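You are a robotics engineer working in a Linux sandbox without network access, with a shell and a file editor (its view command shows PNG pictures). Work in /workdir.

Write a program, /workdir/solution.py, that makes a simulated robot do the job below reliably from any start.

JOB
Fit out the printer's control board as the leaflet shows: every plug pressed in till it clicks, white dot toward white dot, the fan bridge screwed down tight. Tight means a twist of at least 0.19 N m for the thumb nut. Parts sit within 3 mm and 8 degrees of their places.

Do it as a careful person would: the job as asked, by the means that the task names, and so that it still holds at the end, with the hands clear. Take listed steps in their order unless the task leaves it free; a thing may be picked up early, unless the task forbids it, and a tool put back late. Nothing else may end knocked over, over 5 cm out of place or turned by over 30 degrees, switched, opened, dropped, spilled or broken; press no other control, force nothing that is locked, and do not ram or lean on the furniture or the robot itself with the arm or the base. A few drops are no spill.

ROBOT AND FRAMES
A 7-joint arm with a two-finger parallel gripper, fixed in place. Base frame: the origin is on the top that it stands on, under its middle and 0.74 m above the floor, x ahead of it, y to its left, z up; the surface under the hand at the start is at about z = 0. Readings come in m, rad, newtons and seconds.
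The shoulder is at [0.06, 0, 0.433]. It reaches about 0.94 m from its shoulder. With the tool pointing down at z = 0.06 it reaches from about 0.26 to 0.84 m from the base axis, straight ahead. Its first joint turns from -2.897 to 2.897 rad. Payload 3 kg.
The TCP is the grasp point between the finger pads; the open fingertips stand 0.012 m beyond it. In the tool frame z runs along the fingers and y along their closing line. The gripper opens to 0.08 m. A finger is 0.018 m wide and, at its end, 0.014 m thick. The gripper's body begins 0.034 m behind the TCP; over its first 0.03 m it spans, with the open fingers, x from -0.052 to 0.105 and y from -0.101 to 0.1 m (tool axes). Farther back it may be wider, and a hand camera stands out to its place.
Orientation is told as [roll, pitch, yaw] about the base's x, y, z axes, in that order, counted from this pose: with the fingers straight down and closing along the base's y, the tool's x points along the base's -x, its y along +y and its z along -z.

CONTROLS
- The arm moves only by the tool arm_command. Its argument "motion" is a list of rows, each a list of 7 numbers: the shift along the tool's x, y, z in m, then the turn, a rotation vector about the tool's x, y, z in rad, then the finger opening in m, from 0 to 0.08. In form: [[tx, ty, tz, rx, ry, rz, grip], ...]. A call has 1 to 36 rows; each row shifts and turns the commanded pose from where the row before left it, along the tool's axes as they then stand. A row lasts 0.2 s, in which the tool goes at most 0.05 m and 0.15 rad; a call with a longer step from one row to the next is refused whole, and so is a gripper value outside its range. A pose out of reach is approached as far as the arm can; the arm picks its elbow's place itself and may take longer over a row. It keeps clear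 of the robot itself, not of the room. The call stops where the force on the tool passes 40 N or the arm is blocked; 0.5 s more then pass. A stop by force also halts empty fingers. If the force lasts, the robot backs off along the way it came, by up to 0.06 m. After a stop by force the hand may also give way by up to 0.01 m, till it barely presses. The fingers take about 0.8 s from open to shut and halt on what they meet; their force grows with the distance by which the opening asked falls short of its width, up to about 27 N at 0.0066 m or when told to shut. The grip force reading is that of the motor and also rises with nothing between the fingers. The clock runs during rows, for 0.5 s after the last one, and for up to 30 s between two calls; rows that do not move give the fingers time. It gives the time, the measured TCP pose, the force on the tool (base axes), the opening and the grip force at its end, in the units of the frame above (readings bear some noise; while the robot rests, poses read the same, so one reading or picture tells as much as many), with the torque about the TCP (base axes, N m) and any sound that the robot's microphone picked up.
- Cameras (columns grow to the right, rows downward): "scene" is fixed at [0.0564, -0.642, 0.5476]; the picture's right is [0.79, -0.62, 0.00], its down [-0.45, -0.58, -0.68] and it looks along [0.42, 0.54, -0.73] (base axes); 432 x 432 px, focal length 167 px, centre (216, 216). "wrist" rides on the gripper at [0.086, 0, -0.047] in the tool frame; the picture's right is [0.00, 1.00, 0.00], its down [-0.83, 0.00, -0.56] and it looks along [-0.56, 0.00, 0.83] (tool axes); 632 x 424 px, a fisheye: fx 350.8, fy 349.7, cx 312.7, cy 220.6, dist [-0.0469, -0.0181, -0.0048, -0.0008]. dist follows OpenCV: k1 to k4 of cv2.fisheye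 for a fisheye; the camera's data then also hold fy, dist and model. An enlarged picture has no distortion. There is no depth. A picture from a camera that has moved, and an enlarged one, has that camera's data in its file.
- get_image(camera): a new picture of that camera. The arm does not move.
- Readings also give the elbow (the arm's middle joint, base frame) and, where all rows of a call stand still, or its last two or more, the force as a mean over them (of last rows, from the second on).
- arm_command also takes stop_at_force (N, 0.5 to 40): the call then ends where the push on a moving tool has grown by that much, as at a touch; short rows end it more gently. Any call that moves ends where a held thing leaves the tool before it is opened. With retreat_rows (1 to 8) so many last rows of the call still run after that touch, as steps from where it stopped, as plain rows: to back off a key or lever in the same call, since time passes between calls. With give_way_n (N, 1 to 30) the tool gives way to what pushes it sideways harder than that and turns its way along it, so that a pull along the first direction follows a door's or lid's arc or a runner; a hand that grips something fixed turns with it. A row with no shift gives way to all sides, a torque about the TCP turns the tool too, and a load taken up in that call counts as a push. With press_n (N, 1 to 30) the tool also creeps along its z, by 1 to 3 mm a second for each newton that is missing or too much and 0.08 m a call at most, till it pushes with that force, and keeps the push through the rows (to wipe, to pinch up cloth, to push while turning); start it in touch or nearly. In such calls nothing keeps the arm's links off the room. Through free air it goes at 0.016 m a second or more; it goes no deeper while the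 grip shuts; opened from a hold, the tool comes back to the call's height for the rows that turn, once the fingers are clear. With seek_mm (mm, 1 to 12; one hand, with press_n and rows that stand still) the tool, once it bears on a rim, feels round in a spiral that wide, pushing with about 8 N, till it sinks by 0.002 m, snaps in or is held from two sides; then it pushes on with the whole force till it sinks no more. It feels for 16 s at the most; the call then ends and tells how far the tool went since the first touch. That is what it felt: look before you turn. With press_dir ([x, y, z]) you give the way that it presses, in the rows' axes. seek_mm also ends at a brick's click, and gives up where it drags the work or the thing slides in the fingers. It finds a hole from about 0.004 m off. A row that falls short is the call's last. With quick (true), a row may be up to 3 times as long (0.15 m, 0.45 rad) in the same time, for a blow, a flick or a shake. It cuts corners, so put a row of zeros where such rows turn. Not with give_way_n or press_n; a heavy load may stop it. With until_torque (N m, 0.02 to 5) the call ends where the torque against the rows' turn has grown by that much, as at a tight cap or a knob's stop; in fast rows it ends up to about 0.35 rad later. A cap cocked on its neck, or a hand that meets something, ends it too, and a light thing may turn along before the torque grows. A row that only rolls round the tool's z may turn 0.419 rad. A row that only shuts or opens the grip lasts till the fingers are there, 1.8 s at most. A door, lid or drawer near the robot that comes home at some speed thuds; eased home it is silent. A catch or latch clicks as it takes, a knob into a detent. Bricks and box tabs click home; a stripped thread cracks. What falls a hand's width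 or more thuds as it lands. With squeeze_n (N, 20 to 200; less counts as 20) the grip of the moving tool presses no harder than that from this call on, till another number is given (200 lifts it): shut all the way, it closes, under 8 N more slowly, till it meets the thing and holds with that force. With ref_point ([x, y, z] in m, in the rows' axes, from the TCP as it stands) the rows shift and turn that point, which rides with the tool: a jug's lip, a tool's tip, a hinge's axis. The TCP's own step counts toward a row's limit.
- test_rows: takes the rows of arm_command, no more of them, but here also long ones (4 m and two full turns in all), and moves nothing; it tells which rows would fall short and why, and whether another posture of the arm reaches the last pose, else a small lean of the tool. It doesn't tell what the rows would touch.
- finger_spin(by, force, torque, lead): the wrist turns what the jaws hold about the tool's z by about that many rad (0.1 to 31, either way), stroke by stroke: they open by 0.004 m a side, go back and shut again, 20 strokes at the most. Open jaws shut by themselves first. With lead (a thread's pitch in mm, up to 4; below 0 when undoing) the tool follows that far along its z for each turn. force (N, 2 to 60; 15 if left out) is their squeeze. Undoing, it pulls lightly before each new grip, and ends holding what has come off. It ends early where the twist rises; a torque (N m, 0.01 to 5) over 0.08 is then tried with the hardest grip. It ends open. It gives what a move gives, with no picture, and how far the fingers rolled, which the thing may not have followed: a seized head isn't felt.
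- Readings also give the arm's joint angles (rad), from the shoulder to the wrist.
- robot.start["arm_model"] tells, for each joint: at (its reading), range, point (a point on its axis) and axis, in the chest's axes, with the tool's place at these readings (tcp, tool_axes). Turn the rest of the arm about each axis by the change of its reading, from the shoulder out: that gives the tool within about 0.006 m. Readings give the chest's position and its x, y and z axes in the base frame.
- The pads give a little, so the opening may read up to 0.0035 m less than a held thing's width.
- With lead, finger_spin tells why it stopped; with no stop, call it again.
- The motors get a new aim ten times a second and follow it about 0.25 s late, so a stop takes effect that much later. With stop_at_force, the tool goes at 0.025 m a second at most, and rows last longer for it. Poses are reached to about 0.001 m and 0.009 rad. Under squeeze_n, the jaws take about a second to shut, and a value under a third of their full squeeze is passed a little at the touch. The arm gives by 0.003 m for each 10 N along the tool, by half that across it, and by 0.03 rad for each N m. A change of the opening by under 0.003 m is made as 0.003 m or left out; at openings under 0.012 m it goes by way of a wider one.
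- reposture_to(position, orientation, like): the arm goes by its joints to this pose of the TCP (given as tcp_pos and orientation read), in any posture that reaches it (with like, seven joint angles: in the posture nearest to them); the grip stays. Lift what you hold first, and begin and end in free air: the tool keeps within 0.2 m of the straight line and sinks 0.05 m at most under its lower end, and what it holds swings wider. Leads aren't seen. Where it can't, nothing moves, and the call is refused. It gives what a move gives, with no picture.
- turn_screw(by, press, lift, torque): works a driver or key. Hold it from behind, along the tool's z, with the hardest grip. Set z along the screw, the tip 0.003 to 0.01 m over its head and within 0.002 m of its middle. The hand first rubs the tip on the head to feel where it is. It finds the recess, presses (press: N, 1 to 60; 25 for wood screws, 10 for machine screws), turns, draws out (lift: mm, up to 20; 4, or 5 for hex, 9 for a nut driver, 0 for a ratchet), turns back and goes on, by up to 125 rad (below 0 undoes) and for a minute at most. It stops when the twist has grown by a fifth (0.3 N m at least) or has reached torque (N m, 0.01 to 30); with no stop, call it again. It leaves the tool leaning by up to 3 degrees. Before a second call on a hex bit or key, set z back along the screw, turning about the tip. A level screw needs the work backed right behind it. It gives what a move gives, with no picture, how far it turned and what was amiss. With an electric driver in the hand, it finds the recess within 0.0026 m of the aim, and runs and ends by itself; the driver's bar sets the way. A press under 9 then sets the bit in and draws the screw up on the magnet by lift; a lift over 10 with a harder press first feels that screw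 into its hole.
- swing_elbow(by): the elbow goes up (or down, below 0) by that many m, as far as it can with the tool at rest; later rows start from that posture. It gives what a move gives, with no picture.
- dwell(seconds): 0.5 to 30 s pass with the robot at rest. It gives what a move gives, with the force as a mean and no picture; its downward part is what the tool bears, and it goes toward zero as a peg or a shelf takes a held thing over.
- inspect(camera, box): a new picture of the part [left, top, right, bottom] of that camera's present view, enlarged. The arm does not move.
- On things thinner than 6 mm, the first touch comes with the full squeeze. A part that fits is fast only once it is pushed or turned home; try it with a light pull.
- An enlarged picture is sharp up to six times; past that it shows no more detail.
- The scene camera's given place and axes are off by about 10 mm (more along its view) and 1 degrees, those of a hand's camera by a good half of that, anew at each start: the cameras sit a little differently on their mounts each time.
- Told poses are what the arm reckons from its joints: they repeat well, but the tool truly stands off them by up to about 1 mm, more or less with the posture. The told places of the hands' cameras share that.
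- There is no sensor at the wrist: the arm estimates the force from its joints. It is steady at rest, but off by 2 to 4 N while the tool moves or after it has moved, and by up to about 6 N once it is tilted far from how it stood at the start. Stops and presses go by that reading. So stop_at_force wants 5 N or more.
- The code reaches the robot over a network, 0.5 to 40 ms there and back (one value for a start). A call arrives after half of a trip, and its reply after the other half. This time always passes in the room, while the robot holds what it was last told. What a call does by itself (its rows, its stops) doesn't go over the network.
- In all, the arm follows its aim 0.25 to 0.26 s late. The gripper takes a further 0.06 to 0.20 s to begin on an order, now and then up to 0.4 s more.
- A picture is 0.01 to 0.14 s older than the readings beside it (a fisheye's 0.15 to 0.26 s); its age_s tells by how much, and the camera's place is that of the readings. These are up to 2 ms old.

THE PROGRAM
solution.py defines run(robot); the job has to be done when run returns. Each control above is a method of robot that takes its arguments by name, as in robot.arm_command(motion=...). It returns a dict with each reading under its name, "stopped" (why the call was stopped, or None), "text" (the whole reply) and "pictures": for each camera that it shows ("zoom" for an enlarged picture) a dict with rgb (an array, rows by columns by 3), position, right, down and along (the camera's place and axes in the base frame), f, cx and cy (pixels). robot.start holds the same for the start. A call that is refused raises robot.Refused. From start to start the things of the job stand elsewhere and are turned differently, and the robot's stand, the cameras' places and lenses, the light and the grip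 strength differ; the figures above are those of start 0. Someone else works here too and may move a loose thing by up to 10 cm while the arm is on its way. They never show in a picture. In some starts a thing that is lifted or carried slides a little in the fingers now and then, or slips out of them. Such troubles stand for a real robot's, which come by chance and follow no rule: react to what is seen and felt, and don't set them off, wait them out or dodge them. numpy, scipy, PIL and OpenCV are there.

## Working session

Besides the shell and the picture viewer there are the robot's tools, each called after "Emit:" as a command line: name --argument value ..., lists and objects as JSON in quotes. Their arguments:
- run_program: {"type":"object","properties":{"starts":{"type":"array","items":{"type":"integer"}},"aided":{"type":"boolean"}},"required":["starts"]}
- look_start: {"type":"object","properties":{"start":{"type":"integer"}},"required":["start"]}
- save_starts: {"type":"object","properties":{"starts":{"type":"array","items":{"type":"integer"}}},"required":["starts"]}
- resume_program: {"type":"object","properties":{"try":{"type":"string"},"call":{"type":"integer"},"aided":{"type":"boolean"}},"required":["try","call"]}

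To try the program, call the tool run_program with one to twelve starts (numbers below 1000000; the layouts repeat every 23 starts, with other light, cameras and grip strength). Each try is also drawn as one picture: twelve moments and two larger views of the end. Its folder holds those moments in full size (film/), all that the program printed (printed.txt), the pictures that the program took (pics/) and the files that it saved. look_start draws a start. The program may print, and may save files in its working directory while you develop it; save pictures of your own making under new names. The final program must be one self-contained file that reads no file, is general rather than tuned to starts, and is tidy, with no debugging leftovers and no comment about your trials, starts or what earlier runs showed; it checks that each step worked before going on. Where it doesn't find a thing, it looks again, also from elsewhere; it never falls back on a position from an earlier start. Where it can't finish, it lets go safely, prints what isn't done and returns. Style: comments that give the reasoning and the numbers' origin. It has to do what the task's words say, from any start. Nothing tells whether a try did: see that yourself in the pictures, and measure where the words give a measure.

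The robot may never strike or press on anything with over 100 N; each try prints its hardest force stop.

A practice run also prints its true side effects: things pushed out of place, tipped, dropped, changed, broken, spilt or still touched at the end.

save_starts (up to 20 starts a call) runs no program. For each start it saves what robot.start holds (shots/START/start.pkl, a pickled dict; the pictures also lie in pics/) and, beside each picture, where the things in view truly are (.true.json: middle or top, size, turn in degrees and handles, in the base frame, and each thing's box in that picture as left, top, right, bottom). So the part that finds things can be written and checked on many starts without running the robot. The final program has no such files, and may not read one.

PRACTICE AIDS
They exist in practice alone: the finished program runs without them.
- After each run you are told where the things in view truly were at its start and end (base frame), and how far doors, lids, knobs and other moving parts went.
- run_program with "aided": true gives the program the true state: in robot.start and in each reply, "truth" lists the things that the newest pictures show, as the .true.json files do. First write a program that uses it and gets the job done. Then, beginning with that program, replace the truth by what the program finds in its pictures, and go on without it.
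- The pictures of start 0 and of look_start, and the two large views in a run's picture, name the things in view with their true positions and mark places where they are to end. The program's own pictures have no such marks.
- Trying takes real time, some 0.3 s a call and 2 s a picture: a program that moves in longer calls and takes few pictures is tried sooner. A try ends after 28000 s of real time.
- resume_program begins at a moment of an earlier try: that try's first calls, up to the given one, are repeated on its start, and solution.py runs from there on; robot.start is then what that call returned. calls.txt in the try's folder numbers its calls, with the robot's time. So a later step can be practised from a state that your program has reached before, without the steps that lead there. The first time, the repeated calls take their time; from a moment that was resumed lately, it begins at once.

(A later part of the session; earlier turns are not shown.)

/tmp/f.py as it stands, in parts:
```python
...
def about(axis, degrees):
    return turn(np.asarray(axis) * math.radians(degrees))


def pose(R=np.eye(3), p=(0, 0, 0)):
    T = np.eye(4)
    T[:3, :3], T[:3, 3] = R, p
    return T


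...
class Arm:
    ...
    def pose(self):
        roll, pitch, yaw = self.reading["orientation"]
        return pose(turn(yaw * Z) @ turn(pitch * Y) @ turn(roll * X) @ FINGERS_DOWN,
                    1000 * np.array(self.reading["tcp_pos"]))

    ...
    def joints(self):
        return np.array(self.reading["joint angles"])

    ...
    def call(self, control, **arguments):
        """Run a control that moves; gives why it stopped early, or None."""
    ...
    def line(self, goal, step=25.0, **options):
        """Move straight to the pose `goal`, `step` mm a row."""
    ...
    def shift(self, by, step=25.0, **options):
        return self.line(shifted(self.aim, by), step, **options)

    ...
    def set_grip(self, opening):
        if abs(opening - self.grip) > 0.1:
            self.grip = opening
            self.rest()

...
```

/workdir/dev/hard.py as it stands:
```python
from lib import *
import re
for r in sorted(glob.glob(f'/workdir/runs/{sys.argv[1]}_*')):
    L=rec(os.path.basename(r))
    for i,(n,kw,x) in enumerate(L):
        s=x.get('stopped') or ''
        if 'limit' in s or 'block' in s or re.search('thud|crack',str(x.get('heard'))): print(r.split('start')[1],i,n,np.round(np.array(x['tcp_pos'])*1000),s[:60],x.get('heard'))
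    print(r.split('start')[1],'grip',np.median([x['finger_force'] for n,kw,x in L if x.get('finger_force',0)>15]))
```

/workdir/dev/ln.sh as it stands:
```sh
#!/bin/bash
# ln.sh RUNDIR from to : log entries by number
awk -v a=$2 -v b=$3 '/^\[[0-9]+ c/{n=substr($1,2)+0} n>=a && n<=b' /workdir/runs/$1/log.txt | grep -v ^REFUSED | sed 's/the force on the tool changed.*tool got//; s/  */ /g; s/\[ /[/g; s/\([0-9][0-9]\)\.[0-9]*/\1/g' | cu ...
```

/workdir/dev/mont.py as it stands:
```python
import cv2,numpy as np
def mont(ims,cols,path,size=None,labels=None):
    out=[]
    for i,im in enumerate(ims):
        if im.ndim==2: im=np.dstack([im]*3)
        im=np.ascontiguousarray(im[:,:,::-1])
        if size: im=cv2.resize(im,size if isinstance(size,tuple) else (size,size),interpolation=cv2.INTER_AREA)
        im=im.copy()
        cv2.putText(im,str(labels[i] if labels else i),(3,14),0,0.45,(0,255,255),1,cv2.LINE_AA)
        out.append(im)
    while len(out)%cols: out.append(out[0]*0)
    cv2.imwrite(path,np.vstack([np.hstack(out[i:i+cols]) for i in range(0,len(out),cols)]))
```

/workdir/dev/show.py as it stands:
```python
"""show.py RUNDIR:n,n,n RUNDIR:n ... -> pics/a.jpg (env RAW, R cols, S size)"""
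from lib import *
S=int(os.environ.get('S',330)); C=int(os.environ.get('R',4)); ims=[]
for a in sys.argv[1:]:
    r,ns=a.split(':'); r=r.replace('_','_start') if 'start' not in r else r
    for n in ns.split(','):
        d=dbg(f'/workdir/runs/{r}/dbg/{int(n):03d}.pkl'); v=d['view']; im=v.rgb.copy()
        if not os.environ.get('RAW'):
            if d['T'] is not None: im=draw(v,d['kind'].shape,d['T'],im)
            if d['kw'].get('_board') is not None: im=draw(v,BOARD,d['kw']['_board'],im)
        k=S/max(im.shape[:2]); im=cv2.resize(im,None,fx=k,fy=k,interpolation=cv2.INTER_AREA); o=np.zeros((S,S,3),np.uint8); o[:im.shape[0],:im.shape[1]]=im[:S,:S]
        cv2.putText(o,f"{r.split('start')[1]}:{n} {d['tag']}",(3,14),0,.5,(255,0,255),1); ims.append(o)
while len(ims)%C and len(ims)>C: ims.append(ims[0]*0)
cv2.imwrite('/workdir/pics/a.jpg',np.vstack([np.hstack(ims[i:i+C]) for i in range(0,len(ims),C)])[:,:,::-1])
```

```bash
cd /workdir; bash dev/ln.sh 022_start20 282 305; cd dev; cat calls.py; python calls.py 022_start20 518 542
```

```text
[282 c488] refit red fuse [307 74 2.1] up [1. 0. -0.01] ratings=[1.75 1.75] dot=0 change=[-0.69 -0.91 -0.9 2.57 2.27 -0.19] settle=0.65
[283 c488] plan red fuse purpose=lay cost=12 lean=0 width=19 opening=35 tcp=[11 0. 9.5] up=[0.01 -0. -1. ] d=[2.26 3.38]
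[284 c491] grip off=[0.63 0.68 0.14] width=18 want=19 force=[-0.8 -0.6 0.6] ff=27
[285 c497] held red fuse [321 354 69] up [1. 0. 0.] ratings=[1.53] change=[1.36 0.67 0.54 0.31 -0.27 0.62]
[286 c497] depth along=-0.84 across=1.31
[287 c499] set lean=0 left=-1.2 off=[-0.01 -0.25 -1.2 ] force=[-0.6 -0.4 -1. ]
[288 c501] plan red fuse purpose=fit cost=9.02 lean=0 width=19 opening=35 tcp=[13 0. 18] up=[0.78 0. -0.63] d=[10 51]
[289 c505] refit red fuse [321 355 2.5] up [1. -0. 0.02] ratings=[1.83 1.83] dot=0 change=[-0.11 -0.08 -0.33 0.73 1.03 1.1 ] settle=0.2
[290 c505] plan red fuse purpose=fit cost=8.27 lean=1 width=19 opening=35 tcp=[13 0. 16] up=[0.76 0. -0.65] d=[3.33 1.39]
[291 c508] grip off=[-0.48 0.43 0.14] width=17 want=19 force=[-2.6 0.5 0.6] ff=27
[292 c516] held red fuse [562 189 80 ] up [-0.15 -0.01 0.99] ratings=[1.42] change=[1.28 0.77 0.8 0.24 -9.76 0.36]
[293 c516] depth along=-2.21 across=1.62
[294 c520] held red fuse [560 189 34] up [0.2 0.01 0.98] ratings=[1.3 1.23 1.2 1.01 1.08 0.73 0.22] change=[0.74 -0.33 -0.5 0.71 10 0.84]
[295 c520] depth along=0.11 across=1.46
[296 c520] place red fuse [560 189 34] up [0.2 0.01 0.98] score=0.65 board=[0.27 0.06 0.15 0.03 -0.03 0.08]
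[297 c520] lineup off=[2.62 -0.13 -2.32 -0.23 10 1.01] lag=[-0.1 -0.2 -0.34 0.06 0.12 -0.17]
[298 c522] held red fuse [566 187 16] up [0.06 0.02 1. ] ratings=[0.16 0.18 0.14 0.15 0.18 0.05 0.16] change=[12 2.16 5.81 2.4 2.39 1.77]
[299 c522] lineup off=[0.71 -0.31 0.19 -0.15 0.09 -0.02] lag=[0.87 -0.33 0.38 -0.09 0.12 -0.03]
[300 c524] enter left=4.31 off=[-0.35 0.78 4.31] force=[-0.5 -1.4 0.8] heard=
[301 c525] press off=[2.25 0.68 0.91] force=[-1.6 -1.8 16] heard= stopped=None
[302 c532] top off=[4.46 -0.02 2.73] force=[-2.3 -0.8 4. ] heard=
[303 c536] top off=[4.86 -0.12 1.23] force=[-3.4 -5.1 31] heard=
[304 c541] top off=[1.26 3.28 -10] force=[-0.9 -0.1 -0.8] heard=
[305 c542] MISHAP text=the red fuse didn't click at=[562 191 79] t=800
from lib import *
L=rec(sys.argv[1]); a=int(sys.argv[2]); b=int(sys.argv[3]) if len(sys.argv)>3 else 9999
for i,(n,kw,x) in list(enumerate(L))[a:b+1]:
    if n=='reposture_to': print(i,np.array(kw['position'])*1000,np.array(kw['like']),'got',np.array(x['joint angles']),np.array(x['tcp_pos'])*1000,x['t'],x['stopped'])
    elif 'tcp_pos' in x: print(i,'  ',n,len(kw.get('motion',[])),{k:v for k,v in kw.items() if k!='motion'},np.array(x['joint angles']),np.array(x['tcp_pos'])*1000,x['contact_force'],x['width'],x['t'],x['stopped'])
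518    arm_command 1 {} [ 0.28  0.81  0.04  1.77  0.13  1.04 -2.94] [572.3 189.6  88.4] [1.2, -1.0, -0.5] 0.0176 755.5 None
519    arm_command 11 {'stop_at_force': 7.0} [ 0.27  0.91  0.04  1.72  0.13  0.99 -2.94] [572.2 190.3  46.2] [-0.3, 0.0, -1.1] 0.0176 758.2 None
521    arm_command 3 {'stop_at_force': 7.0} [ 0.25  1.04  0.06  1.5   0.12  1.26 -2.95] [573.9 190.4  37.5] [-0.7, -1.4, 0.7] 0.0176 759.6 None
523    arm_command 7 {'stop_at_force': 7.0} [ 0.25  1.05  0.06  1.49  0.12  1.25 -2.95] [574.6 190.6  34.3] [-1.1, -1.0, 0.8] 0.0176 761.5 stopped in row 6: the force on the tool changed by as much as was asked; the commanded pose now lies on the row's line, as far along as the tool got
524    arm_command 5 {'stop_at_force': 7.0} [ 0.25  1.05  0.06  1.48  0.12  1.26 -2.94] [574.7 190.7  34.1] [-0.5, -1.4, 0.8] 0.0176 762.7 stopped in row 4: the force on the tool changed by as much as was asked; the commanded pose now lies on the row's line, as far along as the tool got
525    arm_command 10 {'stop_at_force': 22} [ 0.25  1.07  0.06  1.45  0.12  1.28 -2.94] [577.3 190.6  30.7] [-1.6, -1.8, 16.5] 0.018 765.2 None
526    arm_command 1 {} [ 0.24  1.07  0.07  1.45  0.12  1.27 -2.94] [577.3 190.6  30.6] [-0.7, -0.6, 0.6] 0.0256 766.6 None
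527    arm_command 6 {} [ 0.23  0.93  0.08  1.56  0.11  1.32 -2.92] [574.5 190.8  90.9] [0.2, -1.3, -0.3] 0.0256 768.3 None
528    arm_command 1 {} [ 0.23  0.93  0.08  1.56  0.11  1.32 -2.92] [574.6 190.8  91. ] [0.3, -1.3, -0.4] 0.0 769.2 None
529 [567.81 189.48 100.29] [ 0.29  0.7   0.05  1.93  0.06  0.83 -2.86] got [ 0.28  0.7   0.05  1.93  0.06  0.83 -2.85] [568.3 189.5  99.8] 770.5 None
530 [561.34 189.22  80.3 ] [ 0.39  0.66 -0.02  2.19  0.05  0.29 -2.82] got [ 0.38  0.66 -0.01  2.19  0.03  0.29 -2.81] [561.7 189.5  80.1] 772.0 None
531    arm_command 8 {'stop_at_force': 7.0} [ 0.37  0.74 -0.01  2.15  0.02  0.25 -2.8 ] [561.9 189.6  51.4] [-0.8, 0.2, -0.2] 0.0 774.1 None
532    arm_command 23 {'stop_at_force': 34} [ 0.39  0.76 -0.02  2.14  0.04  0.24 -2.81] [565.8 189.2  45.3] [-2.3, -0.8, 4.0] 0.0 779.2 stopped in row 23: the force on the tool changed by as much as was asked; the commanded pose now lies on the row's line, as far along as the tool got
533    arm_command 3 {} [ 0.38  0.67 -0.02  2.18  0.03  0.28 -2.8 ] [565.6 189.2  78.9] [-0.2, 0.4, -0.9] 0.0 780.4 None
534 [561.34 189.22  80.3 ] [ 0.39  0.66 -0.02  2.19  0.05  0.29 -2.82] got [ 0.38  0.66 -0.01  2.19  0.04  0.28 -2.81] [560.9 189.3  79.8] 781.1 None
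535    arm_command 8 {'stop_at_force': 7.0} [ 0.37  0.74 -0.01  2.15  0.03  0.24 -2.8 ] [561.5 189.2  51.3] [-0.5, -0.1, -0.3] 0.0 783.2 None
536    arm_command 23 {'stop_at_force': 34} [ 0.39  0.77 -0.02  2.14  0.07  0.22 -2.83] [566.2 189.1  43.8] [-3.4, -5.1, 31.4] 0.0 788.3 None
537    arm_command 4 {} [ 0.39  0.7  -0.02  2.17  0.06  0.26 -2.82] [562.1 189.4  64.7] [-0.6, 0.8, -0.7] 0.0 789.6 None
538 [561.94 190.2   80.39] [ 0.39  0.66 -0.02  2.19  0.05  0.29 -2.82] got [ 0.39  0.66 -0.02  2.19  0.05  0.29 -2.81] [561.8 190.2  80.3] 790.4 None
539 [561.34 189.22  80.3 ] [ 0.39  0.66 -0.02  2.19  0.05  0.29 -2.82] got [ 0.38  0.66 -0.02  2.19  0.05  0.28 -2.81] [560.9 189.4  80. ] 791.1 None
540    arm_command 8 {'stop_at_force': 7.0} [ 0.38  0.74 -0.01  2.16  0.04  0.24 -2.81] [561.3 189.1  51.7] [-2.2, 0.3, 0.3] 0.0 793.2 None
541    arm_command 23 {'stop_at_force': 34} [ 0.38  0.8  -0.01  2.12  0.03  0.21 -2.8 ] [562.6 192.5  31.7] [-0.9, -0.1, -0.8] 0.0 798.7 stopped in row 23: the force on the tool passed its limit at 198 N (the readings are from after the stop); the commanded pose is now the measured one
542    arm_command 5 {} [ 0.37  0.67 -0.01  2.19  0.01  0.28 -2.78] [562.1 191.3  79.4] [-0.2, -1.2, -0.6] 0.0 800.2 None
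```

```bash
cd /workdir/dev; ls ../runs/022_start20/dbg | tail -32 | tr '\n' ' '; S=400 R=3 python show.py 022_20:292,294,298,308,309,310 2>&1 | tail -1; bash ln.sh 022_start20 306 312
```

```text
272.pkl 274.pkl 276.pkl 282.pkl 285.pkl 289.pkl 292.pkl 294.pkl 296.pkl 298.pkl 306.pkl 307.pkl 308.pkl 310.pkl 312.pkl 315.pkl 319.pkl 320.pkl 322.pkl 323.pkl 324.pkl 326.pkl 327.pkl 329.pkl 330.pkl 332.pkl 334.pkl 336.pkl 338.pkl 340.pkl 341.pkl 343.pkl FileNotFoundError: [Errno 2] No such file or directory: '/workdir/runs/022_start20/dbg/309.pkl'
[306 c548] board score=0.53 step=[0.02 0.04 0.17]
[307 c548] scan blobs=['red [573 191] 190', 'white [641 152] 160']
[308 c549] examine red fuse [570 192 16] up [-0.96 0.01 -0.28] ratings=[1.6]
[309 c549] plan red fuse purpose=shift cost=20 lean=0 width=20 opening=36 tcp=[-11 -0.93 14] up=[-0. 0. -1.] d=[176 115]
[310 c551] refit red fuse [570 193 15] up [-0.96 -0. -0.27] ratings=[1.68 1.68] dot=0 change=[0.39 0.81 0.35 -0.55 -0.2 0.39] settle=-0.49
[311 c551] plan fan bridge purpose=stand* cost=5.25 lean=0 width=40 opening=56 tcp=[0. 0. 18] up=[0.01 0. -1. ] d=[93 12]
[312 c553] refit fan bridge [548 283 5.7] up [-0. -0.01 1. ] ratings=[1.68 1.68] dot=0 change=[-0.1 3.58 0.66 -0.64 -0.17 0.55] settle=1.29
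```

View /workdir/pics/a.jpg

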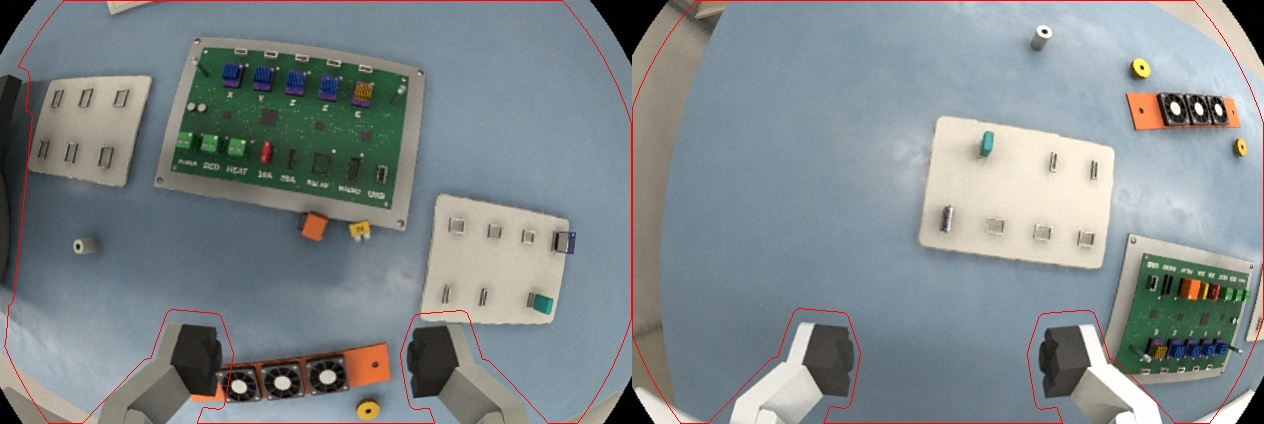

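```bash
cd /workdir/dev; S=450 R=3 python show.py 022_20:292,294,298 2>&1 | tail -1
```

```text
(no output)
```

View /workdir/pics/a.jpg

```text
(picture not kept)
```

```bash
cd /workdir/dev; grep -E "\] (spin|top|enter)" ../runs/022_start4/log.txt | tail -14 | sed 's/  */ /g; s/the force on the tool passed its limit//; s/(the readings.*measured one//' | cut -c1-200; python calls.py 022_start4 680 686 | cut -c1-200; python calls.py 022_start4 717 722 | cut -c1-200;  grep -E "\] (spin)" ../runs/022_start22/log.txt | sed 's/  */ /g' | cut -c1-200; python stats.py 022 2>/dev/null
```

```text
[394 c643] enter left=-0.41 off=[ 1.29 -0.45 -0.41] force=[-0.9 -2.5 2.2] heard=
[410 c662] enter left=-1.12 off=[-0.2 -0.63 -1.12] force=[-1. -1.8 3.1] heard=
[426 c682] enter left=0.39 off=[-0.38 -0.39 0.39] force=[-0.8 -1. 1.2] heard=
[427 c683] spin stopped= at 62 N  off=[-5.7 3.6 -0.89 -0.01 0.06 -2.18] rolled=11.52 heard= width=58.2
[428 c685] spin stopped= off=[ 0.1 0.6 -0.49 0.01 -0.02 1.04] rolled=20.94 heard= width=37.8
[429 c687] spin stopped=the twist at the wrist rose to the torque asked for off=[-0.1 0.1 -0.29 0.01 -0.05 2.77] rolled=7.21 heard= width=80.1
[430 c695] top off=[-0.09 0.3 -0.42] force=[-1.1 -2.4 0.5] heard=
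[446 c715] enter left=0.25 off=[-0.1 0.57 0.25] force=[ 0.5 -1.4 0.9] heard=
[447 c716] spin stopped= off=[ 0.8 -0.4 -0.09 -0.01 -0.05 -1.93] rolled=17.63 heard= width=37.5
[448 c718] spin stopped= off=[ 0.9 -0.5 0.41 -0.01 -0.03 -1.94] rolled=17.63 heard= width=37.8
[449 c720] spin stopped= at 52 N  off=[ 5.8 4.9 2.61 0. -0.04 -1.65] rolled=4.4 heard= width=0.0
[450 c722] spin stopped= off=[ 0.4 -0.8 -0.19 0.02 0.05 2.32] rolled=7.99 heard= width=37.5
[451 c724] spin stopped=the twist at the wrist rose to the torque asked for off=[ 1.7 0.5 -0.59 -0. 0.04 1.06] rolled=5.55 heard= width=37.5
[452 c730] top off=[ 0.02 -0.16 -0.42] force=[ 0.7 -0.3 1.7] heard=
680    arm_command 2 {'stop_at_force': 7.0} [-0.16  0.51  0.02  2.63 -0.02  0.02 -2.47] [451.1 -50.3  75.7] [-1.2, -1.7, 1.9] 0.0234 1001.2 None
682    arm_command 4 {'stop_at_force': 7.0} [-0.19  0.53  0.04  2.62 -0.02  0.01 -2.48] [451.8 -50.1  72.8] [-0.8, -1.0, 1.2] 0.0237 1002.8 stopped in row 4: the force on the tool changed by as much a
683    finger_spin 0 {'by': 31, 'lead': 0.05, 'torque': 0.28} [-0.1   0.53  0.06  2.62  0.48  0.01 -0.7 ] [446.1 -46.5  71.7] [0.1, -4.6, 5.7] 0.0582 1039.1 the force on the tool passed its limit at 6
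684    arm_command 18 {} [-0.35  0.54  0.09  2.59 -0.59  0.04 -2.05] [451.8 -49.4  72.7] [2.4, -1.9, 0.5] 0.0357 1043.3 None
685    finger_spin 0 {'by': 31, 'lead': 0.05, 'torque': 0.28} [ 0.38  0.58 -0.3   2.51  1.16  0.2   1.86] [451.9 -49.5  72.1] [-1.2, -1.7, 1.6] 0.0378 1108.7 None
686    arm_command 9 {} [ 1.03  0.89 -0.87  2.47  1.57  0.66  2.08] [451.7 -49.4  72.3] [-0.4, -1.8, 0.3] 0.0378 1111.0 None
717    arm_command 16 {} [-0.18  0.72 -0.13  2.1   0.18  0.33  0.33] [ 586.5 -184.6   72.6] [-1.4, -1.0, 0.0] 0.0375 1283.6 None
718    finger_spin 0 {'by': 31, 'lead': 0.05, 'torque': 0.28} [ 0.22  0.82 -0.48  2.04  0.79  0.48  1.86] [ 587.6 -185.2   73. ] [-0.3, -1.2, 0.6] 0.0378 1346.6 None
719    arm_command 16 {} [-0.14  0.73 -0.16  2.1   0.26  0.33  0.28] [ 586.6 -184.1   72.7] [0.2, -1.0, 1.9] 0.0378 1350.3 None
720    finger_spin 0 {'by': 31, 'lead': 0.05, 'torque': 0.28} [ 0.19  0.8  -0.44  2.05  0.74  0.45  1.62] [ 592.5 -179.8   75.2] [-0.2, -0.5, 0.2] 0.0 1378.8 the force on the tool passed its limit at 
721    arm_command 14 {} [-0.13  0.73 -0.17  2.1   0.26  0.33  0.28] [ 586.9 -185.    72.7] [-1.2, -1.5, 1.8] 0.036 1382.1 None
722    finger_spin 0 {'by': 31, 'lead': 0.05, 'torque': 0.28} [-0.62  0.74  0.24  2.08 -0.49  0.38 -1.52] [ 587.1 -185.5   72.4] [-0.2, -1.6, 1.0] 0.0375 1447.7 None
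[446 c728] spin stopped= off=[-1.7 -1.3 -2.04 0. -0. -2.34] rolled=14.5 heard= width=38.1
[447 c730] spin stopped= off=[-1.7 0.2 -1.44 -0.02 0. -2.11] rolled=17.8 heard= width=37.3
[448 c732] spin stopped=the twist at the wrist rose to the torque asked for off=[-0.5 0. -0.14 0. -0. 0.75] rolled=5.32 heard= width=37.5
[471 c766] spin stopped= off=[ 0.5 -0.2 -0.54 0.02 0.02 -1.93] rolled=17.63 heard= width=38.1
[472 c768] spin stopped= off=[ 0.5 0.2 -1.34 0.01 0.03 -1.94] rolled=17.63 heard= width=37.8
[473 c770] spin stopped=the twist at the wrist rose to the torque asked for off=[ 0.8 0.4 -0.34 -0.01 -0.02 0.46] rolled=3.47 heard= width=37.5
top 66 [ 0.1  0.4  0.5 -0.1 -0.1 -0.1] [-1.5 -0.4 -0.3 -1.1 -1.7 -1. ] [1.3 1.1 1.6 0.6 1.3 0.8]
tilt 41 [ 0.6  0.3  0.7 -0.   0.3 -0. ] [-1.9 -0.4 -0.8 -1.4 -8.7 -1.5] [2.1 1.3 2.3 1.6 3.  1.8]
set left [-1.2 -0.7  0.3  1.6  1.9]
22:64 blue d l0 w14 enter[2.9 -0.4 1.9] press[2.7 0.2 -0.8] top[0.1 0.5 -0. ]S
20:300 red fu l1 w19 enter[-0.3 0.8 4.3] press[2.2 0.7 0.9] top[4.5 -0. 2.7] top[4.9 -0.1 1.2] top[1.3 3.3 -10.9]
22:286 red fu l7 w19 enter[-0.6 -0.4 3.4] press[2.2 -0.3 -0.9]S
4:279 red fu l6 w19 enter[0.1 -0.8 3.1] press[1.2 -1.8 -1.9]S
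22:445 thumb l0 w25 enter[0.5 -0.1 0.8] spin14 spin18 spin5 top[0.1 -0.4 -0.4]
22:470 thumb l0 w25 enter[-0.6 -0.3 -0.1] spin18 spin18 spin3 top[0.4 0. -0.3]
4:426 thumb l0 w25 enter[-0.4 -0.4 0.4] spin12 spin21 spin7 top[-0.1 0.3 -0.4]
4:446 thumb l0 w25 enter[-0.1 0.6 0.2] spin18 spin18 spin4 spin8 spin6 top[0. -0.2 -0.4]
22:310 yellow l10 w19 enter[0.3 -0.1 4. ] press[3.4 0.1 0.8] top[2.8 0.2 -1.3]S
4:298 yellow l0 w19 enter[0.4 -1. 4.1] press[1.7 -1.7 1.5] top[2.3 -2. 1.7] top[0.3 -0.3 1.4] top[0.6 -0.7 0.6]S
```

```bash
cd /workdir/dev; bash ln.sh 022_start7 238 250; python calls.py 022_start7 411 416 | cut -c1-200; python calls.py 022_start7 425 428 | cut -c1-200;  bash ln.sh 022_start20 41 49; bash ln.sh 022_start22 66 76
```

```text
[238 c406] plan green plug purpose=stand cost=7.06 lean=0 width=15 opening=31 tcp=[8.6 -0.05 20] up=[0.81 0. -0.58] d=[238 119]
[239 c410] refit green plug [301 -789 14] up [1. -0.01 0.01] ratings=[1.62 1.62] dot=0 change=[-0.96 -2.39 0.32 0.17 0.96 -0.26] settle=-0.4
[240 c410] plan green plug purpose=stand cost=6.88 lean=2 width=15 opening=31 tcp=[8.48 -0.05 21] up=[0.77 0.01 -0.64] d=[3.85 3.82]
[241 c413] grip off=[-0.29 -0.45 1.22] width=14 want=15 force=[-0.1 0.5 -0.1] ff=41
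[242 c416] MISHAP text=the held thing left the tool; the commanded pose is now the measured one at=[253 -757 88] t=603
[243 c421] scan blobs=['green [177 -891] 308']
[244 c422] examine green plug [175 -889 10] up [0. 1. -0.] ratings=[1.6]
[245 c422] plan fan bridge purpose=stand* cost=5.39 lean=0 width=40 opening=56 tcp=[0. 0. 18] up=[0. 0. -1.] d=[440 83]
[246 c424] refit fan bridge [-1.1 -400 5.5] up [-0. -0. 1.] ratings=[1.76 1.76] dot=0 change=[1.05 -0.55 0.39 -0.48 -0.13 0.08] settle=1.59
[247 c424] plan fan bridge purpose=stand* cost=5.25 lean=0 width=40 opening=56 tcp=[0. 0. 18] up=[-0. 0. -1.] d=[1.32 0.33]
[248 c427] grip off=[-0.19 0.07 -0.14] width=39 want=40 force=[-1.9 0.9 -1.6] ff=41
[249 c428] MISHAP text=stopped in row 5: the held thing left the tool; the commanded pose is now the measured one at=[-2.3 -400 71] t=622
[250 c433] scan blobs=['white [9. -381] 142', 'white [-15 -419] 118', 'white [-35 -421] 129', 'white [174 -446] 218', 'white [175 -487] 164', 'black [225 -124] 172', 'black [150 -180] 273', 'black [152 -236] 14
411    arm_command 1 {} [-1.39  1.29  0.07  1.03  1.28  0.61  1.2 ] [ 292.2 -784.5   83.4] [0.2, -0.5, -1.5] 0.0311 594.4 None
412    arm_command 16 {'stop_at_force': 7.0} [-1.38  1.5   0.07  0.81  1.25  0.62  1.23] [ 291.6 -784.5   23.3] [0.1, 0.9, -0.7] 0.0311 598.1 None
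413    arm_command 1 {} [-1.38  1.5   0.07  0.81  1.26  0.62  1.22] [ 291.5 -784.7   23.5] [-0.1, 0.5, -0.1] 0.014 599.2 None
414    arm_command 6 {} [-1.39  1.28  0.08  1.04  1.27  0.61  1.2 ] [ 291.1 -784.8   86.2] [1.0, 0.0, -1.0] 0.014 601.0 None
415 [ 253.19 -756.79   89.  ] [-1.48  1.16  0.13  1.24  1.16  0.63  0.58] got [-1.48  1.16  0.12  1.24  1.17  0.62  0.57] [ 253.  -757.    88.9] 602.5 None
416 [ 222.27 -717.74   94.97] [-1.57  1.04  0.17  1.44  1.05  0.64 -0.04] got [-1.48  1.16  0.12  1.24  1.17  0.62  0.57] [ 253.2 -757.1   88.9] 603.1 the held thing left the tool; the commanded pose 
425    arm_command 1 {} [-1.76  0.51  0.01  2.61 -0.13  0.04 -1.66] [  -2.9 -400.1   80.3] [0.7, 2.3, -0.8] 0.0563 615.3 None
426    arm_command 16 {'stop_at_force': 7.0} [-1.74  0.72 -0.02  2.51 -0.14 -0.08 -1.65] [  -2.5 -399.9   17.8] [-0.5, 1.9, -0.6] 0.0563 619.0 None
427    arm_command 1 {} [-1.72  0.72 -0.03  2.51 -0.14 -0.1  -1.65] [  -2.5 -400.1   18. ] [-1.9, 0.9, -1.6] 0.0392 620.6 None
428    arm_command 6 {} [-1.75  0.54 -0.01  2.6  -0.15  0.   -1.64] [  -2.3 -400.3   71.5] [-0.9, 1.3, -0.4] 0.0 622.0 stopped in row 5: the held thing left the tool; the commanded pose is now the mea
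[41 c62] plan blue driver purpose=stand cost=6.65 lean=0 width=13 opening=29 tcp=[11 -1. 24] up=[0.81 0. -0.59] d=[14 101 ]
[42 c66] refit blue driver [544 359 8.1] up [0.99 -0.01 -0.11] ratings=[1.73 1.73] dot=0 change=[0.96 0.17 1.17 -5.9 -2.85 0.28] settle=0.0
[43 c66] plan blue driver purpose=stand cost=7.21 lean=4 width=13 opening=29 tcp=[13 -1. 24] up=[0.81 0.01 -0.58] d=[1.28 0.7 ]
[44 c69] down stopped=stopped in row 3: off=[-0.01 0.19 27] force=[-2.8 0.9 1.6]
[45 c69] MISHAP text=the hand didn't get down to the blue driver at=[536 371 47] t=85
[46 c73] scan blobs=['white [515 351] 239']
[47 c74] examine spacer [517 350 17] up [-0.02 -0.02 1. ] ratings=[1.61]
[48 c74] plan blue driver purpose=lay cost=14 lean=0 width=22 opening=32 tcp=[8.9 -0. 11] up=[0.01 -0.11 -0.99] d=[167 74]
[49 c76] refit blue driver [544 359 8. ] up [0.99 -0. -0.1 ] ratings=[1.29 1.31] dot=0 change=[-0.07 0.15 -0.23 0.78 -0.04 -0.17] settle=0.0
[66 c107] top off=[0.07 0.47 -0.01] force=[1.1 0.2 3.6] heard=snap
[67 c108] DONE blue driver t=142
[68 c108] plan blue driver purpose=lay cost=10 lean=0 width=22 opening=32 tcp=[8.9 -0. 11] up=[0. 0.11 -0.99] d=[140 73 ]
[69 c111] refit blue driver [310 300 9. ] up [1. -0. -0.1] ratings=[1.49 1.49] dot=0 change=[0.13 -0.27 0.83 0.33 -0.54 0.42] settle=-0.99
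[70 c111] plan blue driver purpose=lay cost=10 lean=0 width=22 opening=38 tcp=[9.9 -1.5 11] up=[-0. 0.1 -1. ] d=[1.98 0.86]
[71 c114] grip off=[0.25 -0.04 -0.05] width=0.0 want=22 force=[-0.3 1.2 -0.3] ff=22
[72 c115] MISHAP text=the fingers missed the blue driver at=[311 302 17] t=155
gone blue driver [310 301 7.99]
[73 c119] scan blobs=['blue [247 295] 220', 'white [473 198] 178', 'white [403 197] 206']
[74 c120] examine blue driver [241 293 8.6] up [0.98 -0.09 -0.16] ratings=[1.39]
[75 c120] plan blue driver purpose=lay cost=11 lean=0 width=22 opening=32 tcp=[11 -2.76 11] up=[-0.25 0.16 -0.96] d=[173 50]
[76 c122] refit blue driver [243 293 8.4] up [0.99 -0.02 -0.1 ] ratings=[1.45 1.45] dot=0 change=[1.49 -0.35 -1. -2.65 -4.82 0.41] settle=-0.3
```

```bash
cd /workdir
cat > solution.py <<'E'
import sys,time,traceback; sys.path.insert(0,'/workdir/dev')
import lib
from lib import *
def run(robot):
    a=Arm.__new__(Arm); a.robot=robot; a.heard=''; a.load=np.zeros((0,16)); a.grip=0
    a.reading=robot.dwell(seconds=0.5); a.aim=a.pose
    def nut():
        return [(t['yaw'],t['foot_top_z'][0],t['tilt']) for t in robot.get_image(camera='wrist')['truth'] if 'nut' in t['name'] and norm(np.array(t['centre'][:2])-a.reading['tcp_pos'][:2])<.02]
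    def show(tag,s=None): print(tag,a.reading['t'],'h%.1f'%math.degrees(a.reading['orientation'][2]),a.pose[:3,3]-c,nut(),a.reading['wrist_torque'][2],'w%.1f'%a.width,a.joints[[2,4,6]],s and s[:70],a.heard,flush=True)
    c=a.pose[:3,3]*[1,1,0]
    show('start')
    def tool(yaw,z): return pose(about(Z,yaw)@FINGERS_DOWN,c+z*Z)
    s=a.line(tool(-45-36,a.pose[2,3]-.5)); show('first',s)
    a.set_grip(33); a.line(tool(-45+36,68)); show('open')
    r=math.radians(18)
    stroke=[[0]*7]+[[0,0,0,0,0,r,0]]*4+[[0]*6+[.033]]+[[0,0,0,0,0,-r,.033]]*4+[[0]*6+[.033]]
    for i in range(12):
        s=a.call('arm_command',motion=stroke*3); show(f'str{i}',s)
        if s: a.line(tool(-45+36,68))
    for by,f,t in ((0.6,60,0.2),(0.6,60,0.2),(0.6,60,0.28),(0.6,60,0.5),(1.0,60,0.5),(1.0,60,0.5),(0.6,15,0.5),(0.3,60,0.5)):
        a.grip=33; a.line(tool(-45+25,68))
        s=a.call('finger_spin',by=by,force=f,lead=0.05,torque=t); a.aim=a.pose; show(f'spin {by} {f} {t} rolled {a.reading["fingers rolled"]} {a.reading["strokes"]}',s)
    a.shift(40*Z)
E
```

```text
(no output)
```

Emit:
resume_program --try "017_start0" --call 175 --aided true

```text
start 0: the program ran to its end; ended at 415 s after 56 calls; force stops 0; side effects: none; picture: runs/023_start0/film.png
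truly, at the start (base frame, m): fan bridge middle [0.331, -0.376, 0.007], turned -45.0 degrees; white spacer middle [0.411, -0.045, 0.017], turned -120.0 degrees; white spacer middle [0.495, -0.465, 0.017], turned 52.0 degrees; blue motor driver middle [0.222, -0.271, 0.008], turned 120.0 degrees; blue motor driver middle [0.339, -0.178, 0.011], turned 153.0 degrees; blue motor driver middle [0.293, -0.046, 0.008], turned -70.0 degrees; blue motor driver middle [0.171, -0.203, 0.014], turned -59.0 degrees; gold motor driver middle [0.371, -0.142, 0.009], turned 135.0 degrees; green terminal plug middle [0.233, -0.466, 0.008], turned 148.0 degrees; green terminal plug middle [0.577, -0.649, 0.008], turned -82.0 degrees; green terminal plug middle [0.288, -0.58, 0.008], turned -158.0 degrees; red fuse middle [0.477, -0.518, 0.003], turned -81.0 degrees; yellow fuse middle [0.536, -0.25, 0.003], turned 57.0 degrees; orange relay middle [0.245, 0.028, 0.009], turned 149.0 degrees; wireless module middle [0.694, -0.477, 0.026], turned -50.0 degrees; teal firmware stick middle [0.625, -0.502, 0.027], turned -50.0 degrees
truly, at the end (base frame, m): fan bridge middle [0.449, -0.258, 0.052], turned -45.0 degrees; white spacer middle [0.381, -0.19, 0.028], turned -126.0 degrees; blue motor driver middle [0.222, -0.271, 0.008], turned 120.0 degrees; blue motor driver middle [0.339, -0.178, 0.011], turned 153.0 degrees; blue motor driver middle [0.293, -0.046, 0.008], turned -70.0 degrees; blue motor driver middle [0.171, -0.203, 0.014], turned -59.0 degrees; gold motor driver middle [0.371, -0.142, 0.009], turned 135.0 degrees; green terminal plug middle [0.233, -0.466, 0.008], turned 148.0 degrees; green terminal plug middle [0.577, -0.649, 0.008], turned -82.0 degrees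; green terminal plug middle [0.288, -0.58, 0.008], turned -158.0 degrees; red fuse middle [0.388, -0.303, 0.021], turned -46.0 degrees; yellow fuse middle [0.536, -0.25, 0.003], turned 57.0 degrees; wireless module middle [0.694, -0.477, 0.026], turned -50.0 degrees; teal firmware stick middle [0.625, -0.502, 0.027], turned -50.0 degrees; thumb nut middle [0.118, -0.389, 0.007], turned 56.0 degrees; thumb nut middle [0.381, -0.19, 0.056], turned -96.0 degrees
start 211.9 h-39.9 [ 0.   0.  72.9] [(-109.0, 0.055, 0)] 0.24 w23.8 [-0.01 -0.2   0.31] None 
first 213.7 h-80.9 [-1.  -0.6 72.6] [(-150.0, 0.055, 0)] 0.0 w23.8 [0.02 0.15 0.75] None 
open 218.2 h-8.6 [ 0.4  0.5 67.7] [(-150.0, 0.055, 0)] 0.13 w32.8 [-0.04 -0.43 -0.04] None 
str0 227.6 h-8.4 [ 0.4  0.9 67.4] [(4.0, 0.054, 0)] 0.02 w33.1 [-0.04 -0.35 -0.11] None 
str1 237.3 h-8.5 [-0.1  1.  67.7] [(148.0, 0.054, 0)] 0.09 w33.3 [-0.05 -0.4  -0.06] None 
str2 246.1 h-8.8 [-0.3  0.7 67.6] [(-64.0, 0.053, 0)] 0.09 w33.0 [-0.06 -0.47  0.  ] None 
str3 255.1 h-8.7 [ 0.   0.7 67.6] [(83.0, 0.052, 0)] 0.15 w32.8 [-0.04 -0.39 -0.07] None 
str4 264.0 h-8.5 [ 0.   1.  67.5] [(-120.0, 0.052, 0)] -0.12 w33.3 [-0.05 -0.43 -0.04] None 
str5 273.5 h-8.7 [-0.2  0.7 67.6] [(28.0, 0.051, 0)] 0.11 w32.8 [-0.05 -0.35 -0.1 ] None 
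str6 282.7 h-8.6 [-0.3  0.9 67.6] [(177.0, 0.051, 0)] 0.23 w32.6 [-0.05 -0.4  -0.06] None 
str7 292.0 h-8.5 [-0.1  0.5 67.8] [(-29.0, 0.05, 0)] 0.02 w33.1 [-0.05 -0.45 -0.03] None 
str8 301.9 h-8.5 [-0.2  0.5 67.9] [(118.0, 0.05, 0)] 0.05 w32.6 [-0.04 -0.37 -0.1 ] None 
str9 311.1 h-8.4 [ 0.   0.7 67.5] [(-86.0, 0.049, 0)] 0.1 w33.0 [-0.04 -0.43 -0.05] None 
str10 320.8 h-8.4 [-0.3  0.5 67.8] [(-95.0, 0.049, 0)] 0.16 w32.6 [-0.03 -0.35 -0.11] None 
str11 330.0 h-8.7 [ 0.2  1.2 67.7] [(-95.0, 0.049, 0)] 0.1 w32.6 [-0.04 -0.4  -0.06] None 
spin 0.6 60 0.2 rolled 0.262 2 344.9 h-39.6 [-0.3  0.  67. ] [(-95.0, 0.049, 0)] 0.1 w38.1 [-0.02 -0.14  0.26] the twist at the wrist rose to the torque asked for 
spin 0.6 60 0.2 rolled 0.035 2 358.1 h-21.3 [ 0.5  0.2 67.7] [(-95.0, 0.049, 0)] 0.15 w37.6 [-0.04 -0.28  0.06] the twist at the wrist rose to the torque asked for 
spin 0.6 60 0.28 rolled 0.593 2 374.2 h-57.5 [-0.6 -0.1 67.8] [(-95.0, 0.049, 0)] -0.01 w38.1 [0.   0.03 0.45] None 
spin 0.6 60 0.5 rolled 0.593 1 381.6 h-54.5 [ 0.5  0.2 67.5] [(-96.0, 0.049, 0)] 0.11 w37.1 [0.   0.02 0.41] None 
spin 1.0 60 0.5 rolled 0.995 1 389.8 h-77.4 [-1.1 -0.2 68.2] [(-96.0, 0.049, 0)] -0.04 w37.6 [0.03 0.22 0.64] None 
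spin 1.0 60 0.5 rolled 0.995 1 398.8 h-77.5 [-1.1 -0.7 68.5] [(-96.0, 0.049, 0)] 0.17 w37.6 [0.03 0.24 0.63] None 
spin 0.6 15 0.5 rolled 0.593 1 406.9 h-54.3 [ 0.2  0.7 68. ] [(-96.0, 0.049, 0)] 0.18 w38.4 [0.01 0.06 0.37] None 
spin 0.3 60 0.5 rolled 0.297 1 414.2 h-37.0 [-0.4  0.5 67.9] [(-96.0, 0.049, 0)] -0.17 w37.9 [-0.01 -0.08  0.17] None
```

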